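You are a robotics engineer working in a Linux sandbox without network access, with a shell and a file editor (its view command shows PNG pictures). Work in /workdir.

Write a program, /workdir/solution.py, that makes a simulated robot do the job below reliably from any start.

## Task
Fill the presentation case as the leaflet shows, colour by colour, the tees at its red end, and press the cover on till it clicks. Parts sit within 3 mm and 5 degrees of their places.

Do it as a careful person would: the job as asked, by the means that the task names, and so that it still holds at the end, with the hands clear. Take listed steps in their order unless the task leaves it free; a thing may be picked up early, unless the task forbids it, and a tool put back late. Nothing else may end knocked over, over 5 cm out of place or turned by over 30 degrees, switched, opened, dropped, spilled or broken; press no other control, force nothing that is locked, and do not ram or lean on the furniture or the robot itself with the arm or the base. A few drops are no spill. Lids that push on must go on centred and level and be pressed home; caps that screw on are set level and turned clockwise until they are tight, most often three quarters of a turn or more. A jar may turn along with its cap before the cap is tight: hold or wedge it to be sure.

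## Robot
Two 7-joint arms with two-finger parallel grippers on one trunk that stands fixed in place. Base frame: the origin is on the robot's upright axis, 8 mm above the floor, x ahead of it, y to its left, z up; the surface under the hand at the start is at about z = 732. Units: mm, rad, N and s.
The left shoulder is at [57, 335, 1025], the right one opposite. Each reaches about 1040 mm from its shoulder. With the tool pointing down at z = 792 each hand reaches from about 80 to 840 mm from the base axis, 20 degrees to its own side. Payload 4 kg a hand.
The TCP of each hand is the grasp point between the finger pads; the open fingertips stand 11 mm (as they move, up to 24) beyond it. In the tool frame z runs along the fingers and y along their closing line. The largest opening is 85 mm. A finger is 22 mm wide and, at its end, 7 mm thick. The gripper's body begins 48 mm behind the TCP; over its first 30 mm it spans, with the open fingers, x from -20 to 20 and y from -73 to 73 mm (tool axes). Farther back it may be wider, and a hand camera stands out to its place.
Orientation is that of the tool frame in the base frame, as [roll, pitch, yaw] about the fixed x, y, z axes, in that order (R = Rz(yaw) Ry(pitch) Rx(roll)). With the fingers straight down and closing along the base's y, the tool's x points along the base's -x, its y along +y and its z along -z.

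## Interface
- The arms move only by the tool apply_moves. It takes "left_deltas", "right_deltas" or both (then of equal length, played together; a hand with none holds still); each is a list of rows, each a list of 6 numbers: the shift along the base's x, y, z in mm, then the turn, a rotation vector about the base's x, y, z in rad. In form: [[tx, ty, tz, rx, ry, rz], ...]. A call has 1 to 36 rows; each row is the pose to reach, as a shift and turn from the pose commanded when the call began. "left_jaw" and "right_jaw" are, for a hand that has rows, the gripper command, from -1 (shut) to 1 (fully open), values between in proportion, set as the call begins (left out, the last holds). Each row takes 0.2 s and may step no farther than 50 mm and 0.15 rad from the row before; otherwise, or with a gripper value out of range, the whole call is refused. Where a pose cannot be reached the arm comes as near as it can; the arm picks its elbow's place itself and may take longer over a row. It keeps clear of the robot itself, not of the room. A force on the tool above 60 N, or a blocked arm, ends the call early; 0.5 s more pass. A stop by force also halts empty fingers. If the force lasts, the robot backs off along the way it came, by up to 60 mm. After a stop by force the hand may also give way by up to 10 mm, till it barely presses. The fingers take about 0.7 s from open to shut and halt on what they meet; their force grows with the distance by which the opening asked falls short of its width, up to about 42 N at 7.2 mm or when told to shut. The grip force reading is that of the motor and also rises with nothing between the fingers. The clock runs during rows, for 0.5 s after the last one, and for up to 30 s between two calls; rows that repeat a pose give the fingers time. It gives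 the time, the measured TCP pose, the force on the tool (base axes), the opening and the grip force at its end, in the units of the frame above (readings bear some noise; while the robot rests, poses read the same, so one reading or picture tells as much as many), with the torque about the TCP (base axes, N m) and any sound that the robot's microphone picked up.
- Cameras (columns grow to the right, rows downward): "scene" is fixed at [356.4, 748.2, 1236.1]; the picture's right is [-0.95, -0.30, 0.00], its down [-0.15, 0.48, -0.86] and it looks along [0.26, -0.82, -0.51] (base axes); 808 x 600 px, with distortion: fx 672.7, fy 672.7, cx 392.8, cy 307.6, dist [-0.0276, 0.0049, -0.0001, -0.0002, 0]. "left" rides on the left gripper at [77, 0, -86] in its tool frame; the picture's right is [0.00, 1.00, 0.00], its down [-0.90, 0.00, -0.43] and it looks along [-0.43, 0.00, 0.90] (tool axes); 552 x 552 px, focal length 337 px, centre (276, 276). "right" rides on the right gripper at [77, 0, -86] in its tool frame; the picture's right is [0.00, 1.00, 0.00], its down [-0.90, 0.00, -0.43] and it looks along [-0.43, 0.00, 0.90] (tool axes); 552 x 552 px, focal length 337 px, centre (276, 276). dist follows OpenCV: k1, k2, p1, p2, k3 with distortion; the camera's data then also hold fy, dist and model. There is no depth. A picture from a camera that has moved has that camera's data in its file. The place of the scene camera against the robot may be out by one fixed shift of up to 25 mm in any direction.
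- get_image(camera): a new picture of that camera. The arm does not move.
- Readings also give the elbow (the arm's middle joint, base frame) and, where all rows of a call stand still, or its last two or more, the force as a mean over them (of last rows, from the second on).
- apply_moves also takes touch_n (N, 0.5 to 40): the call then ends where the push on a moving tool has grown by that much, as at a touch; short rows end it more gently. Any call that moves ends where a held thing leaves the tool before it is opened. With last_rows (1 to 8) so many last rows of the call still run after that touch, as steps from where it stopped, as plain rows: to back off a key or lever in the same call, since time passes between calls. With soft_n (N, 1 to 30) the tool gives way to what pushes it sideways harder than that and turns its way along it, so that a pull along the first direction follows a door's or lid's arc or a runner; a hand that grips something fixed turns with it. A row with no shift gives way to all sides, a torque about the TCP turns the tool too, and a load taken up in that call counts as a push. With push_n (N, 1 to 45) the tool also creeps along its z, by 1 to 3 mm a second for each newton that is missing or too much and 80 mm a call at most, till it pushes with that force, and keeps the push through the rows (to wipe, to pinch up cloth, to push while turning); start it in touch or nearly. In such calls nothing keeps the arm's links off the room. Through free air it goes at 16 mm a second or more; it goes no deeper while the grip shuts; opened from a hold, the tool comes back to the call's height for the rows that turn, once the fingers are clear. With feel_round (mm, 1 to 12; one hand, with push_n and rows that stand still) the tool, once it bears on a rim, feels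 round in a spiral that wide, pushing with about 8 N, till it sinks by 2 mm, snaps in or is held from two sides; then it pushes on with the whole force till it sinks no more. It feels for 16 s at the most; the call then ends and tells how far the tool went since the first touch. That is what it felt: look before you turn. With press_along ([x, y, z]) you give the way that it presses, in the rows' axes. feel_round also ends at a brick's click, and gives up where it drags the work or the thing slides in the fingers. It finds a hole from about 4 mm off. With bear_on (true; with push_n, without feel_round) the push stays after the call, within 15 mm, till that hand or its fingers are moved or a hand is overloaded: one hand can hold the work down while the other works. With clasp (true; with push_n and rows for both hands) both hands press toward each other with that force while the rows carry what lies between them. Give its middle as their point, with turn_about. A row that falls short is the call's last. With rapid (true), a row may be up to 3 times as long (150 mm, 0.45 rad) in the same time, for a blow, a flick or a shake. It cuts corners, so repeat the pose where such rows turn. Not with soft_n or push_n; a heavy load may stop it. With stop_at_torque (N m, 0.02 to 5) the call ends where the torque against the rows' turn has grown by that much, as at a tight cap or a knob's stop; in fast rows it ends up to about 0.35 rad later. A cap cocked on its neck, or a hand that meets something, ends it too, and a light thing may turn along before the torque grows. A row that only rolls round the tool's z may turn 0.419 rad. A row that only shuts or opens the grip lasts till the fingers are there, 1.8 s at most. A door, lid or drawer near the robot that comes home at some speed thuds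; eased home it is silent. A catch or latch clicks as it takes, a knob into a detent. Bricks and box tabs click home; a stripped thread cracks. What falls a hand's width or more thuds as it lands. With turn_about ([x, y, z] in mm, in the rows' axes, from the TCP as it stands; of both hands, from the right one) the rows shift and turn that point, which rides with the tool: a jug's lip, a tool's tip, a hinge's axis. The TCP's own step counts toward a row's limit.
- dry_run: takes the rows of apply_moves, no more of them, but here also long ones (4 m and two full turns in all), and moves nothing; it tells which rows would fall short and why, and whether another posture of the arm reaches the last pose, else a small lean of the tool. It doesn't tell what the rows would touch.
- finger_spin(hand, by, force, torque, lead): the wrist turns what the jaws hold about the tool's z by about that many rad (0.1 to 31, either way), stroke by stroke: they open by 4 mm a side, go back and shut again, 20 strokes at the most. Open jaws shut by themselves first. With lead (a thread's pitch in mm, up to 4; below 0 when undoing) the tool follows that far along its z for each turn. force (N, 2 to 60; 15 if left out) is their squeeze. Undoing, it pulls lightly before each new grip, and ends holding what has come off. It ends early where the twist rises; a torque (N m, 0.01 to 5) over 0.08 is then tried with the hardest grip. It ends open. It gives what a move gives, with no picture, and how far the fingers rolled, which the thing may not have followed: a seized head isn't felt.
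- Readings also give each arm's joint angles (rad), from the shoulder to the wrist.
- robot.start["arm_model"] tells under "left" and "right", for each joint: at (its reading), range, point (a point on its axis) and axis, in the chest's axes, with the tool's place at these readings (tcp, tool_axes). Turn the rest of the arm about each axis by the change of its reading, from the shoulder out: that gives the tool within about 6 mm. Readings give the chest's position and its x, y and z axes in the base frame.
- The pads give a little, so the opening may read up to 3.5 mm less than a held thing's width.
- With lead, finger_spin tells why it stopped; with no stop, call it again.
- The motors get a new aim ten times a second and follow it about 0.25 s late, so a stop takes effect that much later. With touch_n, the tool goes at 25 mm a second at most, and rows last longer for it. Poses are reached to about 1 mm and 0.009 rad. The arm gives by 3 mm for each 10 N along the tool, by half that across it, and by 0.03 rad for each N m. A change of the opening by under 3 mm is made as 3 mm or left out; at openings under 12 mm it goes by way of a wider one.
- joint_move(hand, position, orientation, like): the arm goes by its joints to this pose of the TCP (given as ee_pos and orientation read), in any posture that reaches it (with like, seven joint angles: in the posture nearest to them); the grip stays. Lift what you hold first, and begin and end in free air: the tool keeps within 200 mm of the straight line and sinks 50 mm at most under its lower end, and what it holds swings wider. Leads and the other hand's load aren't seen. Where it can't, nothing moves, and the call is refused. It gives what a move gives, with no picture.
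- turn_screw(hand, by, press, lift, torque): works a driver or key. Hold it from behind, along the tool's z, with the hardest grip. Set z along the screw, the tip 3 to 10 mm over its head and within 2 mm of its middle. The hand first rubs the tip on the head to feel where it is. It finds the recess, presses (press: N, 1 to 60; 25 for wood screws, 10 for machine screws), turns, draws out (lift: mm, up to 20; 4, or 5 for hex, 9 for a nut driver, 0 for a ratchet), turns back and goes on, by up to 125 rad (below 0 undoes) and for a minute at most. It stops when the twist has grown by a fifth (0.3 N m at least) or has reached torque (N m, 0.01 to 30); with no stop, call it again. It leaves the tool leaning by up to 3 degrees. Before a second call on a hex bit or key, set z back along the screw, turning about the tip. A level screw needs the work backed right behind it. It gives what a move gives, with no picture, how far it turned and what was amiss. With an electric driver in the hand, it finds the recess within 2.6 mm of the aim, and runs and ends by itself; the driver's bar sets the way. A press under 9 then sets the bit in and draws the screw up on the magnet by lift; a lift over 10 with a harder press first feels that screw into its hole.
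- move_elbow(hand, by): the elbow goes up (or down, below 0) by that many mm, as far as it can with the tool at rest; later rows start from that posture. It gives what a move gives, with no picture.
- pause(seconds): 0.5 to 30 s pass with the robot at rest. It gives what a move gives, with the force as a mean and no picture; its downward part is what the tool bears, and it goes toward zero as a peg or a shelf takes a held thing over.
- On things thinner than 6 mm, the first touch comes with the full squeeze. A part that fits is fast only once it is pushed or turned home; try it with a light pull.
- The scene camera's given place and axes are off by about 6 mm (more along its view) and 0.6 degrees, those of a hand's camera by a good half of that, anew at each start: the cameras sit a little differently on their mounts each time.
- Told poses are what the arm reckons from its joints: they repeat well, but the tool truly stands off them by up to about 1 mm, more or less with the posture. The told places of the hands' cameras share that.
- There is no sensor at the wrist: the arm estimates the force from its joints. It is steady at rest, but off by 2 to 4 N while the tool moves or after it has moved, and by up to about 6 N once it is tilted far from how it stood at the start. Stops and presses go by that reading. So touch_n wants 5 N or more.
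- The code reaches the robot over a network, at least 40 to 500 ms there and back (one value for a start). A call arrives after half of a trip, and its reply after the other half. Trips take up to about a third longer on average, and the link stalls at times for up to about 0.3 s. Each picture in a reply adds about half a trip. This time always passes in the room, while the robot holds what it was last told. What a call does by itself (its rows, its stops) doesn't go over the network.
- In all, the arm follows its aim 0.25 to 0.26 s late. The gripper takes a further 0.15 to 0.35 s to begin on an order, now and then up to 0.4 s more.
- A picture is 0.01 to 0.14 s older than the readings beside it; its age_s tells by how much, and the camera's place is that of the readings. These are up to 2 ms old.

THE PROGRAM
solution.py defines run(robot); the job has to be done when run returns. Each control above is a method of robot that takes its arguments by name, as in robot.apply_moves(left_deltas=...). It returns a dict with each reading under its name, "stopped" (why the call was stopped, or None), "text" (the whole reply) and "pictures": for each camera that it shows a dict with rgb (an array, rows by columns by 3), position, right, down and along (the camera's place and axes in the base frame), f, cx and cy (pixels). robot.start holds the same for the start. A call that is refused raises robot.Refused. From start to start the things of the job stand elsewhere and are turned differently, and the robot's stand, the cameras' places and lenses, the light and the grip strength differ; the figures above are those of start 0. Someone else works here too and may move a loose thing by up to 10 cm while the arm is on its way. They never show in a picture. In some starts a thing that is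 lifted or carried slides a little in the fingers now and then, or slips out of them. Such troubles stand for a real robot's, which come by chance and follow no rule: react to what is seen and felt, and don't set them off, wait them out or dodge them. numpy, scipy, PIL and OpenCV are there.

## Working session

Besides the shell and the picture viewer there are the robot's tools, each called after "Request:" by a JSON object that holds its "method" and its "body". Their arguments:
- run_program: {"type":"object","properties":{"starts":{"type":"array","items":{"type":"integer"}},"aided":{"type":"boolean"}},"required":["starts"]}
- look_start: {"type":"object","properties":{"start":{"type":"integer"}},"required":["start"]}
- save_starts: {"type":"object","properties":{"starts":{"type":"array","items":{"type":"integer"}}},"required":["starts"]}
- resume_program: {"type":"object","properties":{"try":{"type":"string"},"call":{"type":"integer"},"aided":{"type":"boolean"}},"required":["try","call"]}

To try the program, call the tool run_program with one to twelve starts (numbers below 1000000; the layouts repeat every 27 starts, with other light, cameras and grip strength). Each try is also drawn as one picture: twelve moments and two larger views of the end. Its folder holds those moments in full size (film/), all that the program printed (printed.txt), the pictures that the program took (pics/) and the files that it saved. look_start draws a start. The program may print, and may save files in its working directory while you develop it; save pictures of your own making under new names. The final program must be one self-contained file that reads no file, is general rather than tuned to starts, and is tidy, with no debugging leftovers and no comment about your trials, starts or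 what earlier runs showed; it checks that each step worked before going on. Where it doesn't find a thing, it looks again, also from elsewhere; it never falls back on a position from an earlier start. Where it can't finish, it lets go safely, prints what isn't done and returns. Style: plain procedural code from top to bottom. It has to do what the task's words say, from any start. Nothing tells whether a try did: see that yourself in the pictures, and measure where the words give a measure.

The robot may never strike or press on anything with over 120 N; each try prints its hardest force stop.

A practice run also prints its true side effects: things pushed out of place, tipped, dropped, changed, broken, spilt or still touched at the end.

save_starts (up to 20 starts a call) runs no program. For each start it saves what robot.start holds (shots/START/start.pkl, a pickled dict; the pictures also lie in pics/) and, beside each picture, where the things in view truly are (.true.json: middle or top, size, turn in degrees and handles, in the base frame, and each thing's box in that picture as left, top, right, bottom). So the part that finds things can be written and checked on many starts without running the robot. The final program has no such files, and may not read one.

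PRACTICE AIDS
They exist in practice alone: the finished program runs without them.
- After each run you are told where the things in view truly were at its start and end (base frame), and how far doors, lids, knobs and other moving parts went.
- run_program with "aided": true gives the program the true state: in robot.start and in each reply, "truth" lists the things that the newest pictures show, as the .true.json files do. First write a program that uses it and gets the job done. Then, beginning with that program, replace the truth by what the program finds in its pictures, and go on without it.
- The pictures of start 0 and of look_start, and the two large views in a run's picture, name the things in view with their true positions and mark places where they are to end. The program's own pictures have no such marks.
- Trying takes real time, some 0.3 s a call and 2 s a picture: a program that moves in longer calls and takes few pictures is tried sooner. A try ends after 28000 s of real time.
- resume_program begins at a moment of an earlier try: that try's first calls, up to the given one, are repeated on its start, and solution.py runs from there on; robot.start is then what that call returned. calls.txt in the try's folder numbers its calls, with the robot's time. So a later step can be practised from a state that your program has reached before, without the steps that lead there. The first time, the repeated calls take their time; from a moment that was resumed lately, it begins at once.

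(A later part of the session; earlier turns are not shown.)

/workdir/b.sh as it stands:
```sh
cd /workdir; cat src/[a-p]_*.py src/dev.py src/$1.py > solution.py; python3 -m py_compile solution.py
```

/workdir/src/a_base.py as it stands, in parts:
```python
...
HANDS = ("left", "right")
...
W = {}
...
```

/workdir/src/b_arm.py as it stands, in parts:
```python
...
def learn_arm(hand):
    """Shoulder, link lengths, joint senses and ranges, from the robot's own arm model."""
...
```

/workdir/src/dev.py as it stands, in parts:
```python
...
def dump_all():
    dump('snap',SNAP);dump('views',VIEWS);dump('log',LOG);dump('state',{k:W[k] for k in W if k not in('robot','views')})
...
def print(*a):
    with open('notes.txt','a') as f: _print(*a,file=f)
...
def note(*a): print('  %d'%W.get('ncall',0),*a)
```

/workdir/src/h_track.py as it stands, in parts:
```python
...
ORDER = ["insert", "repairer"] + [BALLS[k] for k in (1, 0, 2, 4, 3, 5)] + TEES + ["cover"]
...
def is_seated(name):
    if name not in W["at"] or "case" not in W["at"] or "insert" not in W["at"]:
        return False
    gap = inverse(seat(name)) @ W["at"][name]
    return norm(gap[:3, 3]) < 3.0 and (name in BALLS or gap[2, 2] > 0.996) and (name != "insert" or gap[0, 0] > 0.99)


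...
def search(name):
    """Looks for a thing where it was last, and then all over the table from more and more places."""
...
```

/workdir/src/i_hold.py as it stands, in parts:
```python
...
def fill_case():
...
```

View /workdir/tmp/a.png

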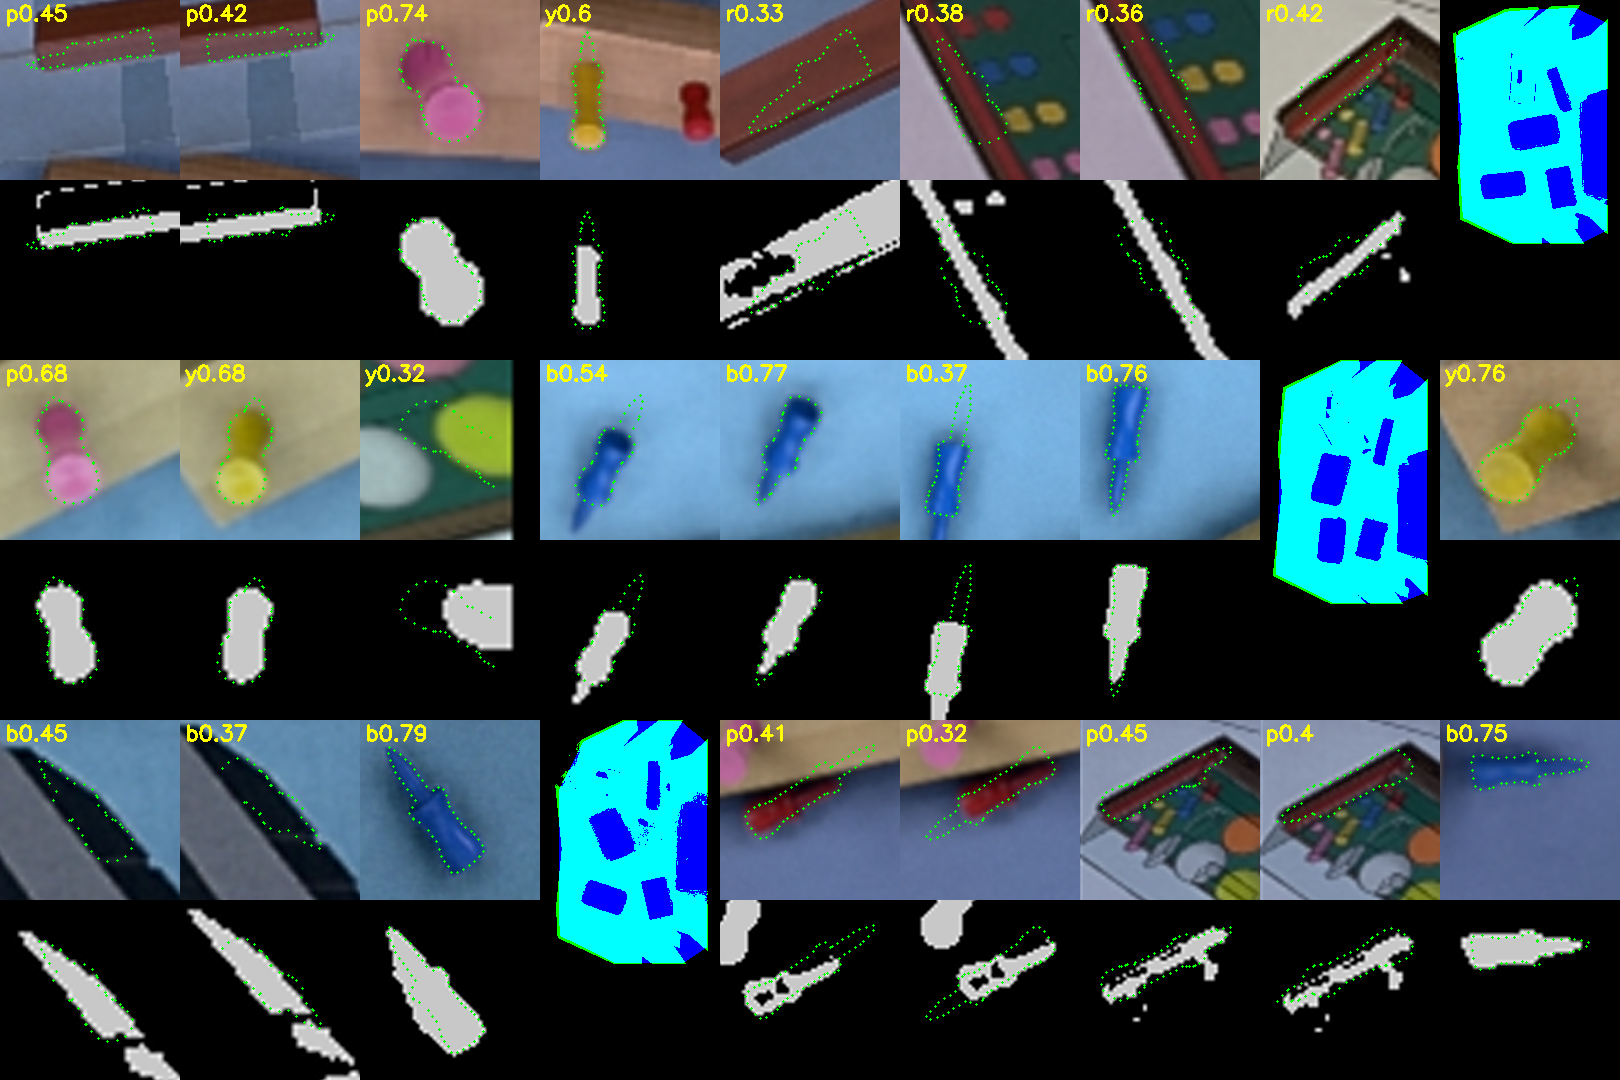

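```bash
cd /workdir && cat > src/j_main.py <<'E'


def clear_hands():
    """Puts down whatever is still held and takes both hands away from the work."""
    for hand in sorted(HANDS, key=lambda hand: hand in W["parked"]):
        for step in (set_down, park):
            try:
                if step is park or hand in W["held"]:
                    step(hand)
            except (RuntimeError, W["robot"].Refused) as trouble:
                print("Could not clear the %s hand: %s" % (hand, trouble))


def run(robot):
    W.update({"robot": robot, "reading": robot.start, "arms": {}, "mount": {hand: np.zeros(6) for hand in HANDS},
              "scale": 0.96, "table": 740.0, "table colour": {}, "at": {}, "held": {}, "lost": {},
              "parked": set(), "heard": set()})
    for hand in HANDS:
        learn_arm(hand)
    try:
        fill_case()
        print("The case is filled and its cover has clicked home.")
    except (RuntimeError, robot.Refused) as trouble:
        print("Giving up:", trouble)
        print("Not in place:", ", ".join(name for name in ORDER if not is_seated(name)))
    clear_hands()
E
cat > src/x5.py <<'E'
_run=run
def run(robot):
    try: _run(robot)
    except Exception:
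        import traceback; print(traceback.format_exc()); raise
    finally: note('END',W['reading']['t']); dump_all()
E
sh b.sh x5
```

```text
(no output)
```

Request:
{"method": "run_program", "body": {"starts": [0,4,9,7], "aided": true}}

```text
start 0: the program ran to its end; ended at 644 s after 326 calls; force stops 0; side effects: none; picture: runs/016_start0/film.png
truly, at the start (base frame, mm): presentation case middle [502.0, -27.0, 747.0], turned -76.0 degrees; green insert middle [507.0, 278.0, 752.0], turned -84.0 degrees; white lake ball middle [734.0, 282.0, 759.0], turned 87.0 degrees; yellow lake ball middle [657.0, 328.0, 759.0], turned 86.0 degrees; white lake ball middle [689.0, 205.0, 759.0], turned 87.0 degrees; orange lake ball middle [673.0, 266.0, 759.0], turned 87.0 degrees; pink lake ball middle [750.0, 220.0, 759.0], turned 84.0 degrees; orange lake ball middle [718.0, 344.0, 759.0], turned 89.0 degrees; pitch mark repairer middle [739.0, -124.0, 762.0], turned -78.0 degrees; red castle tee middle [672.0, -226.0, 738.0], turned 151.0 degrees; blue castle tee middle [679.0, -167.0, 738.0], turned -112.0 degrees; yellow castle tee middle [775.0, -292.0, 760.0], turned -78.0 degrees; pink castle tee middle [758.0, -209.0, 763.0], turned -78.0 degrees; clear cover middle [497.0, -330.0, 776.0], turned -121.0 degrees; ball rest middle [703.0, 274.0, 737.0], turned -76.0 degrees
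truly, at the end (base frame, mm): presentation case middle [502.0, -28.0, 747.0], turned -76.0 degrees; green insert middle [503.0, -28.0, 764.0], turned -76.0 degrees; white lake ball middle [533.0, -42.0, 778.0], turned 110.0 degrees; yellow lake ball middle [522.0, 5.0, 778.0], turned 39.0 degrees; white lake ball middle [510.0, 51.0, 778.0], turned 101.0 degrees; orange lake ball middle [460.0, 39.0, 778.0], turned 148.0 degrees; pink lake ball middle [471.0, -8.0, 778.0], turned 29.0 degrees; orange lake ball middle [483.0, -55.0, 778.0], turned 64.0 degrees; pitch mark repairer middle [552.0, -71.0, 772.0], turned -76.0 degrees; red castle tee middle [485.0, -116.0, 764.0], turned 103.0 degrees; blue castle tee middle [510.0, -109.0, 767.0], turned 123.0 degrees; yellow castle tee middle [534.0, -104.0, 770.0], turned 25.0 degrees; pink castle tee middle [560.0, -98.0, 773.0], turned -26.0 degrees; clear cover middle [502.0, -28.0, 788.0], turned -76.0 degrees

start 4: the program crashed; ended at 67 s after 35 calls; force stops 0; side effects: none; picture: runs/016_start4/film.png
truly, at the start (base frame, mm): presentation case middle [521.0, -55.0, 761.0], turned -119.0 degrees; green insert middle [475.0, 174.0, 767.0], turned -7.0 degrees; white lake ball middle [786.0, 200.0, 774.0], turned 69.0 degrees; yellow lake ball middle [722.0, 271.0, 774.0], turned 70.0 degrees; white lake ball middle [715.0, 136.0, 774.0], turned 68.0 degrees; orange lake ball middle [719.0, 203.0, 774.0], turned 69.0 degrees; pink lake ball middle [782.0, 132.0, 774.0], turned 70.0 degrees; orange lake ball middle [789.0, 267.0, 774.0], turned 68.0 degrees; pitch mark repairer middle [720.0, -216.0, 777.0], turned -95.0 degrees; red castle tee middle [751.0, -303.0,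 752.0], turned 7.0 degrees; blue castle tee middle [732.0, -155.0, 752.0], turned 0.0 degrees; yellow castle tee middle [706.0, -394.0, 775.0], turned -95.0 degrees; pink castle tee middle [713.0, -306.0, 778.0], turned -95.0 degrees; clear cover middle [541.0, -362.0, 792.0], turned -67.0 degrees; tee block middle [713.0, -305.0, 758.0], turned -95.0 degrees; ball rest middle [752.0, 202.0, 751.0], turned -93.0 degrees
truly, at the end (base frame, mm): presentation case middle [521.0, -55.0, 761.0], turned -119.0 degrees; green insert middle [479.0, 116.0, 786.0], turned -55.0 degrees; white lake ball middle [786.0, 200.0, 774.0], turned 69.0 degrees; yellow lake ball middle [722.0, 271.0, 774.0], turned 70.0 degrees; white lake ball middle [715.0, 136.0, 774.0], turned 68.0 degrees; orange lake ball middle [719.0, 203.0, 774.0], turned 69.0 degrees; orange lake ball middle [789.0, 267.0, 774.0], turned 68.0 degrees; pitch mark repairer middle [720.0, -216.0, 777.0], turned -95.0 degrees; red castle tee middle [751.0, -303.0, 752.0], turned 7.0 degrees; blue castle tee middle [732.0, -155.0, 752.0], turned 0.0 degrees; yellow castle tee middle [706.0, -394.0, 775.0], turned -95.0 degrees; pink castle tee middle [713.0, -306.0, 778.0], turned -95.0 degrees; clear cover middle [541.0, -362.0, 792.0], turned -67.0 degrees; tee block middle [713.0, -305.0, 758.0], turned -95.0 degrees
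Traceback (most recent call last):
  File "solution.py", line 1799, in run
    try: _run(robot)
         ~~~~^^^^^^^
  File "solution.py", line 1752, in run
    fill_case()
    ~~~~~~~~~^^
  File "solution.py", line 1722, in fill_case
    put_in("insert")
    ~~~~~~^^^^^^^^^^
  File "solution.py", line 1681, in put_in
    hand = fetch(name)
  File "solution.py", line 1526, in fetch
    search(name)
    ~~~~~~^^^^^^
  File "solution.py", line 1223, in search
    if any(look_around(name, place) for place in places):
       ~~~^^^^^^^^^^^^^^^^^^^^^^^^^^^^^^^^^^^^^^^^^^^^^^
  File "solution.py", line 1223, in <genexpr>
    if any(look_around(name, place) for place in places):
           ~~~~~~~~~~~^^^^^^^^^^^^^
  File "solution.py", line 1213, in look_around
    refresh([view], all_but(name))
    ~~~~~~~^^^^^^^^^^^^^^^^^^^^^^^
  File "solution.py", line 1200, in refresh
    spot(views, name)
    ~~~~^^^^^^^^^^^^^
  File "solution.py", line 1189, in spot
    pose = find(views, name) if pose is None else pose
           ~~~~^^^^^^^^^^^^^
  File "solution.py", line 1173, in find
    return find_tee(views, name)
  File "solution.py", line 1044, in find_tee
    guesses = [hole for hole in block_holes() + [seat(name)] * ("insert" in W["at"])
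                                                 ~~~~^^^^^^
  File "solution.py", line 1132, in seat
    return W["at"]["insert"] @ frame(np.array(place) * W["scale"])
           ~~~~~~~^^^^^^^^^^
KeyError: 'insert'

start 9: the program ran to its end; ended at 909 s after 422 calls; force stops 0; side effects: none; picture: runs/016_start9/film.png
truly, at the start (base frame, mm): presentation case middle [617.0, 39.0, 755.0], turned 171.0 degrees; green insert middle [460.0, 305.0, 760.0], turned -6.0 degrees; white lake ball middle [780.0, 305.0, 766.0], turned 62.0 degrees; yellow lake ball middle [729.0, 381.0, 766.0], turned 62.0 degrees; white lake ball middle [705.0, 253.0, 766.0], turned 61.0 degrees; orange lake ball middle [717.0, 317.0, 766.0], turned 62.0 degrees; pink lake ball middle [768.0, 241.0, 766.0], turned 63.0 degrees; orange lake ball middle [792.0, 369.0, 766.0], turned 60.0 degrees; pitch mark repairer middle [766.0, -100.0, 769.0], turned -110.0 degrees; red castle tee middle [723.0, -216.0, 762.0], turned -110.0 degrees; blue castle tee middle [751.0, -140.0, 765.0], turned -110.0 degrees; yellow castle tee middle [709.0, -255.0, 768.0], turned -110.0 degrees; pink castle tee middle [737.0, -178.0, 770.0], turned -110.0 degrees; clear cover middle [561.0, -233.0, 783.0], turned -86.0 degrees; ball rest middle [749.0, 311.0, 745.0], turned -100.0 degrees; tee block middle [737.0, -178.0, 752.0], turned -110.0 degrees
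truly, at the end (base frame, mm): presentation case middle [523.0, -155.0, 755.0], turned 176.0 degrees; green insert middle [524.0, -156.0, 771.0], turned 175.0 degrees; white lake ball middle [502.0, -179.0, 785.0], turned 27.0 degrees; yellow lake ball middle [548.0, -183.0, 785.0], turned 27.0 degrees; white lake ball middle [594.0, -187.0, 785.0], turned 49.0 degrees; orange lake ball middle [598.0, -137.0, 785.0], turned 40.0 degrees; pink lake ball middle [552.0, -133.0, 785.0], turned 80.0 degrees; orange lake ball middle [506.0, -129.0, 785.0], turned 66.0 degrees; pitch mark repairer middle [469.0, -187.0, 779.0], turned -5.0 degrees; red castle tee middle [449.0, -113.0, 771.0], turned -72.0 degrees; blue castle tee middle [447.0, -137.0, 774.0], turned -120.0 degrees; yellow castle tee middle [445.0, -161.0, 777.0], turned -147.0 degrees; pink castle tee middle [443.0, -185.0, 780.0], turned -62.0 degrees; clear cover middle [523.0, -155.0, 794.0], turned -5.0 degrees

start 7: the program ran to its end; ended at 893 s after 365 calls; force stops 0; side effects: none; picture: runs/016_start7/film.png
truly, at the start (base frame, mm): presentation case middle [526.0, -9.0, 748.0], turned 158.0 degrees; green insert middle [438.0, 289.0, 754.0], turned 153.0 degrees; white lake ball middle [755.0, 314.0, 761.0], turned 83.0 degrees; yellow lake ball middle [677.0, 364.0, 761.0], turned 78.0 degrees; white lake ball middle [700.0, 239.0, 761.0], turned 88.0 degrees; orange lake ball middle [689.0, 302.0, 761.0], turned 83.0 degrees; pink lake ball middle [767.0, 252.0, 761.0], turned 83.0 degrees; orange lake ball middle [743.0, 377.0, 761.0], turned 83.0 degrees; pitch mark repairer middle [727.0, -174.0, 764.0], turned -77.0 degrees; blue castle tee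 middle [876.0, -217.0, 739.0], turned 167.0 degrees; yellow castle tee middle [766.0, -345.0, 762.0], turned -77.0 degrees; pink castle tee middle [747.0, -261.0, 765.0], turned -77.0 degrees; clear cover middle [563.0, -292.0, 779.0], turned 55.0 degrees; ball rest middle [722.0, 308.0, 739.0], turned -79.0 degrees
truly, at the end (base frame, mm): presentation case middle [527.0, -8.0, 748.0], turned 159.0 degrees; green insert middle [527.0, -9.0, 766.0], turned 159.0 degrees; white lake ball middle [498.0, -26.0, 781.0], turned 13.0 degrees; yellow lake ball middle [544.0, -44.0, 781.0], turned 39.0 degrees; white lake ball middle [590.0, -61.0, 781.0], turned 37.0 degrees; orange lake ball middle [609.0, -12.0, 781.0], turned -138.0 degrees; pink lake ball middle [563.0, 6.0, 781.0], turned 71.0 degrees; orange lake ball middle [517.0, 24.0, 781.0], turned 62.0 degrees; pitch mark repairer middle [463.0, -24.0, 774.0], turned -20.0 degrees; red castle tee middle [464.0, 56.0, 766.0], turned -2.0 degrees; blue castle tee middle [455.0, 32.0, 769.0], turned 8.0 degrees; yellow castle tee middle [446.0, 8.0, 772.0], turned -100.0 degrees; pink castle tee middle [436.0, -15.0, 775.0], turned -28.0 degrees; clear cover middle [527.0, -8.0, 791.0], turned 159.0 degrees
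```

```bash
cd /workdir; grep -v TOUCH runs/016_start0/notes.txt; echo; cat runs/016_start4/notes.txt | head -20
```

```text
  26 ===== insert 48.5
  45 at grip right [ 0.34 -0.26  0.7 ] lean 0.0
  49 load 0.98 [0.54 0.22 0.08] [1.65 1.12 3.24]
  49 seat moved [ 0.26 -1.51 -0.25]
  55 left above [ 0.53  0.41 -0.42] [1.3 0.5 0.2]
  59 seated insert [-1.91  0.3  -0.53]
  59 ===== repairer 106.4
  63 at grip right [0.41 0.47 0.19] lean 0.0
  67 seat moved [0.09 0.02 0.12]
  69 left above [ 0.43  0.38 -0.72] [ 0.3 -1.   0.1]
  73 seated repairer [0. 0. 0.]
  73 ===== yellow ball 2 133.2
  78 at grip left [-0.41  0.11  0.02] lean 0.0
  82 load 0.97 [-0.6   0.08  1.01] [0. 0. 0.]
  82 seat moved [0.72 0.01 0.41]
  88 seated yellow ball 2 [-0.01 -0.22  0.  ]
  88 ===== white ball 1 165.6
  92 at grip left [-0.41 -0.04 -0.3 ] lean 0.0
  96 load 0.91 [-0.73  0.79 -1.01] [0. 0. 0.]
  96 seat moved [-0.39 -0.21  0.22]
  102 seated white ball 1 [ 0.13 -0.03  0.  ]
  102 ===== white ball 3 191.4
  106 at grip left [-0.54 -0.12  0.18] lean 0.0
  110 load 0.89 [-0.53  0.05 -0.07] [0. 0. 0.]
  110 seat moved [-0.32 -0.1  -0.36]
  116 seated white ball 3 [0.02 0.   0.  ]
  116 ===== pink ball 5 218.4
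  120 at grip left [ 0.26 -0.44  0.12] lean 0.0
  124 load 0.98 [-0.29  0.29  0.36] [0. 0. 0.]
  124 seat moved [-0.08  0.06 -0.24]
  130 seated pink ball 5 [ 0.01 -0.09  0.  ]
  130 ===== orange ball 4 244.9
  134 at grip left [-0.06  0.19 -0.45] lean 0.0
  138 load 0.98 [-1.08  0.21  0.26] [0. 0. 0.]
  138 seat moved [ 0.02 -0.34  0.15]
  144 seated orange ball 4 [0.1  0.22 0.  ]
  144 ===== orange ball 6 272.6
  148 at grip left [ 0.13 -0.36  0.13] lean 0.0
  152 load 0.97 [-0.1   0.46  0.32] [0. 0. 0.]
  152 seat moved [ 0.02 -0.19 -0.11]
  158 seated orange ball 6 [-0.02  0.01  0.  ]
  158 ===== pink tee 301.5
  163 at grip right [ 0.21 -0.05  0.5 ] lean 0.0
  167 load 0.69 [ 1.32 -0.19 -1.15] [ 1.9  -6.69  0.07]
  167 seat moved [-0.48 -0.04 -0.36]
  169 left above [ 0.11 -0.44  0.87] [0.  0.  0.8]
  173 seated pink tee None
  178 ===== yellow tee 345.0
  182 at grip right [-0.04  0.05  0.45] lean 0.09
  186 load 0.88 [ 2.28 -0.08 -3.29] [  1.15 -16.19   0.19]
  186 seat moved [-0.29  0.41 -0.37]
  188 left above [0.62 0.06 4.56] [ 0.7 -0.6  1. ]
  192 seated yellow tee [ 0.67 -0.44  0.  ]
  192 ===== blue tee 374.0
  196 at grip right [ 0.1  -0.41  0.64] lean 0.0
  202 handover [665.  50. 807.] 0.95 [ 0.09 -0.24  0.53] [-0.   -0.02  0.  ]
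  211 load 0.84 [ 0.49  0.42 -0.93] [ 3.48 53.09 -2.96]
  211 seat moved [ 0.44 -0.15  0.38]
  213 left above [-0.56  0.05  0.48] [-0.7  0.2  0.6]
  217 seated blue tee [-0.36  0.51  0.  ]
  217 ===== red tee 428.8
  223 at grip right [ 0.5  -0.03  0.74] lean 0.0
  230 handover [670.  35. 807.] 0.94 [ 0.38 -0.73  0.4 ] [ 0.   -0.03 -0.  ]
  239 load 0.98 [-1.19  0.24  0.89] [ -1.84 -40.91  -0.2 ]
  239 seat moved [ 0.04 -0.38 -0.02]
  241 left above [ 0.39 -0.14 -0.73] [ 0.7 -1.   0.3]
  245 seated red tee [ 0.12 -0.68  0.  ]
  247 seated insert [ 0.29  0.21 -0.58]
  247 seated repairer [-0.   -0.04  0.  ]
  247 seated yellow ball 2 [-0.19  0.23  0.  ]
  247 seated white ball 1 [-0.22  0.25  0.  ]
  247 seated white ball 3 [-0.1   0.18  0.  ]
  247 seated pink ball 5 [-0.22  0.16  0.  ]
  247 seated orange ball 4 [-0.12  0.4   0.  ]
  247 seated orange ball 6 [-0.16  0.28  0.  ]
  247 seated pink tee [0.33 0.4  0.  ]
  247 seated yellow tee [ 0.36 -0.86  0.  ]
  247 seated blue tee [-0.78 -0.01  0.01]
  247 seated red tee [-0.26 -0.7   0.  ]
  247 ===== cover 499.3
  252 at grip right [-0.08  0.6   0.43] lean 0.0
  256 load 0.83 [-2.08 -0.82  0.92] [ 7.23 -1.72  0.15]
  256 through cover 0.97 [-0.9   0.11  1.7 ]
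  256 seat moved [-0.9   0.11  1.7 ]
  262 left above [-0.27 -0.39 -3.91] [-0.4 -1.6 -1.2]
  [263] ['heard: snap']
  263 pressed [ 0.32 -0.35 -5.22] {'snap'}
  267 seated cover [-1.05  0.02 -4.88]
  273 at grip right [-0.24  0.86 -7.06] lean 0.0
Trying again: the fingers missed the cover
  280 at grip right [ 0.19  0.28 -6.77] lean 0.0
Trying again: the fingers missed the cover
  287 at grip right [-0.29 -0.28 -6.91] lean 0.0
Trying again: the fingers missed the cover
  294 at grip right [-0.06 -0.04 -6.95] lean 0.0
Trying again: the fingers missed the cover
  301 at grip right [-0.14  0.53 -7.1 ] lean 0.0
Trying again: the fingers missed the cover
  308 at grip right [ 0.26 -0.65 -6.94] lean 0.0
Trying again: the fingers missed the cover
  315 at grip right [-0.22 -0.31 -7.05] lean 0.0
Trying again: the fingers missed the cover
  322 at grip right [ 0.17  0.8  -6.68] lean 0.0
Trying again: the fingers missed the cover
Giving up: the cover could not be put in its place
Not in place: cover
  326 END 643.9

  26 ===== insert 47.3
  30 at grip left [0.3  0.06 0.41] lean 0.0
  [33] ['stopped in row 12 (left hand): the held thing left the tool']
Trying again: the insert has left the fingers
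Traceback (most recent call last):
  File "solution.py", line 1799, in run
    try: _run(robot)
         ~~~~^^^^^^^
  File "solution.py", line 1752, in run
    fill_case()
    ~~~~~~~~~^^
  File "solution.py", line 1722, in fill_case
    put_in("insert")
    ~~~~~~^^^^^^^^^^
  File "solution.py", line 1681, in put_in
    hand = fetch(name)
  File "solution.py", line 1526, in fetch
    search(name)
    ~~~~~~^^^^^^
  File "solution.py", line 1223, in search
```

```bash
cd /workdir && cat > nt.py <<'E'
# condensed notes: only the unusual
import sys,re,numpy as np
for d in sys.argv[1:]:
    print('##',d); cur='';shown=True
    for l in open(d+'/notes.txt'):
        l=l.strip(); v=[np.array(x.split(),float) for x in re.findall(r'\[([-\d. e+]+)\]',l)]
        if '=====' in l: cur=l; shown=False; continue
        if re.match(r"\[\d+\] \['stopped: TOUCH[^']*'\]$",l) or re.match(r"\[\d+\] \['[^']*TOUCH[^']*'\]$",l): continue
        if 'at grip' in l and np.abs(v[0]).max()<1.5: continue
        m=re.search(r'(load|through cover) ([\d.]+)',l)
        if m and float(m[2])>0.7 and np.abs(v[0]).max()<2 and (len(v)<2 or np.abs(v[1]).max()<50): continue
        if 'seat moved' in l and np.abs(v[0]).max()<1.5: continue
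        if 'seated' in l and v and np.abs(v[0]).max()<1.3: continue
        if 'left above' in l and np.abs(v[0]).max()<2.5: continue
        if not shown: print(cur.replace('=====','==')); shown=True
        print('  ',re.sub(r'\s+',' ',l)[:170])
E
python3 nt.py runs/016_start9 runs/016_start7
```

```text
## runs/016_start9
74 == yellow ball 2 133.6
   83 load 0.96 [-0.25 -0.53 -3.03] [0. 0. 0.]
89 == white ball 1 166.6
   97 load 0.98 [-0.17 0.1 -2.86] [0. 0. 0.]
174 == yellow tee 332.6
   182 load 0.7 [0.12 0.23 0.24] [11.12 8.23 0.17]
202 == red tee 390.1
   210 load 0.87 [ 1.85 0.6 -3.18] [ 4.17 -11.82 -0.07]
   212 left above [-0.12 0.56 2.75] [-0.7 0. 3.5]
   218 seated insert [-1.38 0.4 -0.72]
218 == cover 420.8
   226 load 0.76 [-0.23 0.32 3.13] [ 5.81 10.23 0.07]
   226 through cover 0.95 [-0.21 0.44 2.08]
   226 seat moved [-0.21 0.44 2.08]
   232 left above [ 0.34 -0.34 -3.72] [ 0.4 -0.8 5.2]
   [233] ['heard: snap']
   233 pressed [ 1.64 0.6 -5.6 ] {'snap'}
   237 seated cover [-2.4 -0.19 -4.43]
   248 at grip right [ 0.41 0.06 -6.04] lean 0.0
   Trying again: the fingers missed the cover
   Trying again: the cover was not seen under the hand
   Trying again: the cover is not where it was
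   270 through cover 0.46 [ 0.55 -1.02 -0.12]
   Trying again: the insert is nowhere to be seen
   300 through cover 0.45 [-0.52 -0.04 -0.02]
   Trying again: the insert is nowhere to be seen
   330 through cover 0.42 [-1.14 0.8 0.06]
   Trying again: the insert is nowhere to be seen
   360 through cover 0.46 [-0.18 -0.15 0.07]
   Trying again: the insert is nowhere to be seen
   390 through cover 0.48 [-1.38 1.38 -0.3 ]
   Trying again: the insert is nowhere to be seen
   Giving up: the cover could not be put in its place
   Not in place: insert, cover
   422 END 909.0
## runs/016_start7
   26 not seen red tee
160 == pink tee 363.0
   169 load 0.82 [ 3.34 0.06 -5.18] [ 9.69 -32.81 0.07]
   171 left above [-0.64 0.1 6.57] [-0.5 1.1 0.9]
175 == yellow tee 400.8
   184 load 0.82 [ 2.59 0.37 -2.8 ] [ 6.11 -14.38 0.25]
   186 left above [0.07 0.54 3.87] [0.5 0.4 2.1]
190 == blue tee 436.6
   Trying again: the fingers missed the blue tee
   224 handover [560. 170. 808.53] 0.95 [ 0.49 -0.24 1.14] [-0. -0. -0.]
239 == red tee 568.7
   262 handover [570. 165. 808.53] 0.97 [0.9 0.61 1.34] [ 0. -0.01 0. ]
280 == cover 681.4
   290 load 0.58 [-0.65 -1.51 -1.58] [ 9.75 -19.4 7.59]
   290 through cover 0.78 [ 1.95 -2.12 1.08]
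   290 seat moved [ 1.95 -2.12 1.08]
   [298] ['heard: snap']
   298 pressed [ 0.45 2.09 -4.1 ] {'snap'}
   302 seated cover [ 1.06 -2.51 -4.62]
   309 at grip left [ 0.02 -0.51 -6.67] lean 0.0
   Trying again: the fingers missed the cover
   319 at grip right [-0.04 1. -6.62] lean 0.0
   Trying again: the fingers missed the cover
   326 at grip right [-0.19 0.07 -6.6 ] lean 0.0
   Trying again: the fingers missed the cover
   333 at grip right [-0.15 -0.51 -6.96] lean 0.0
   Trying again: the fingers missed the cover
   340 at grip right [-0.15 0.49 -6.47] lean 0.0
   Trying again: the fingers missed the cover
   347 at grip right [ 0.38 0.06 -6.82] lean 0.0
   Trying again: the fingers missed the cover
   354 at grip right [ 0.53 0.92 -6.93] lean 0.0
   Trying again: the fingers missed the cover
   361 at grip right [-0.07 -0.01 -6.69] lean 0.0
   Trying again: the fingers missed the cover
   Giving up: the cover could not be put in its place
   Not in place: insert, cover
   365 END 892.9
```

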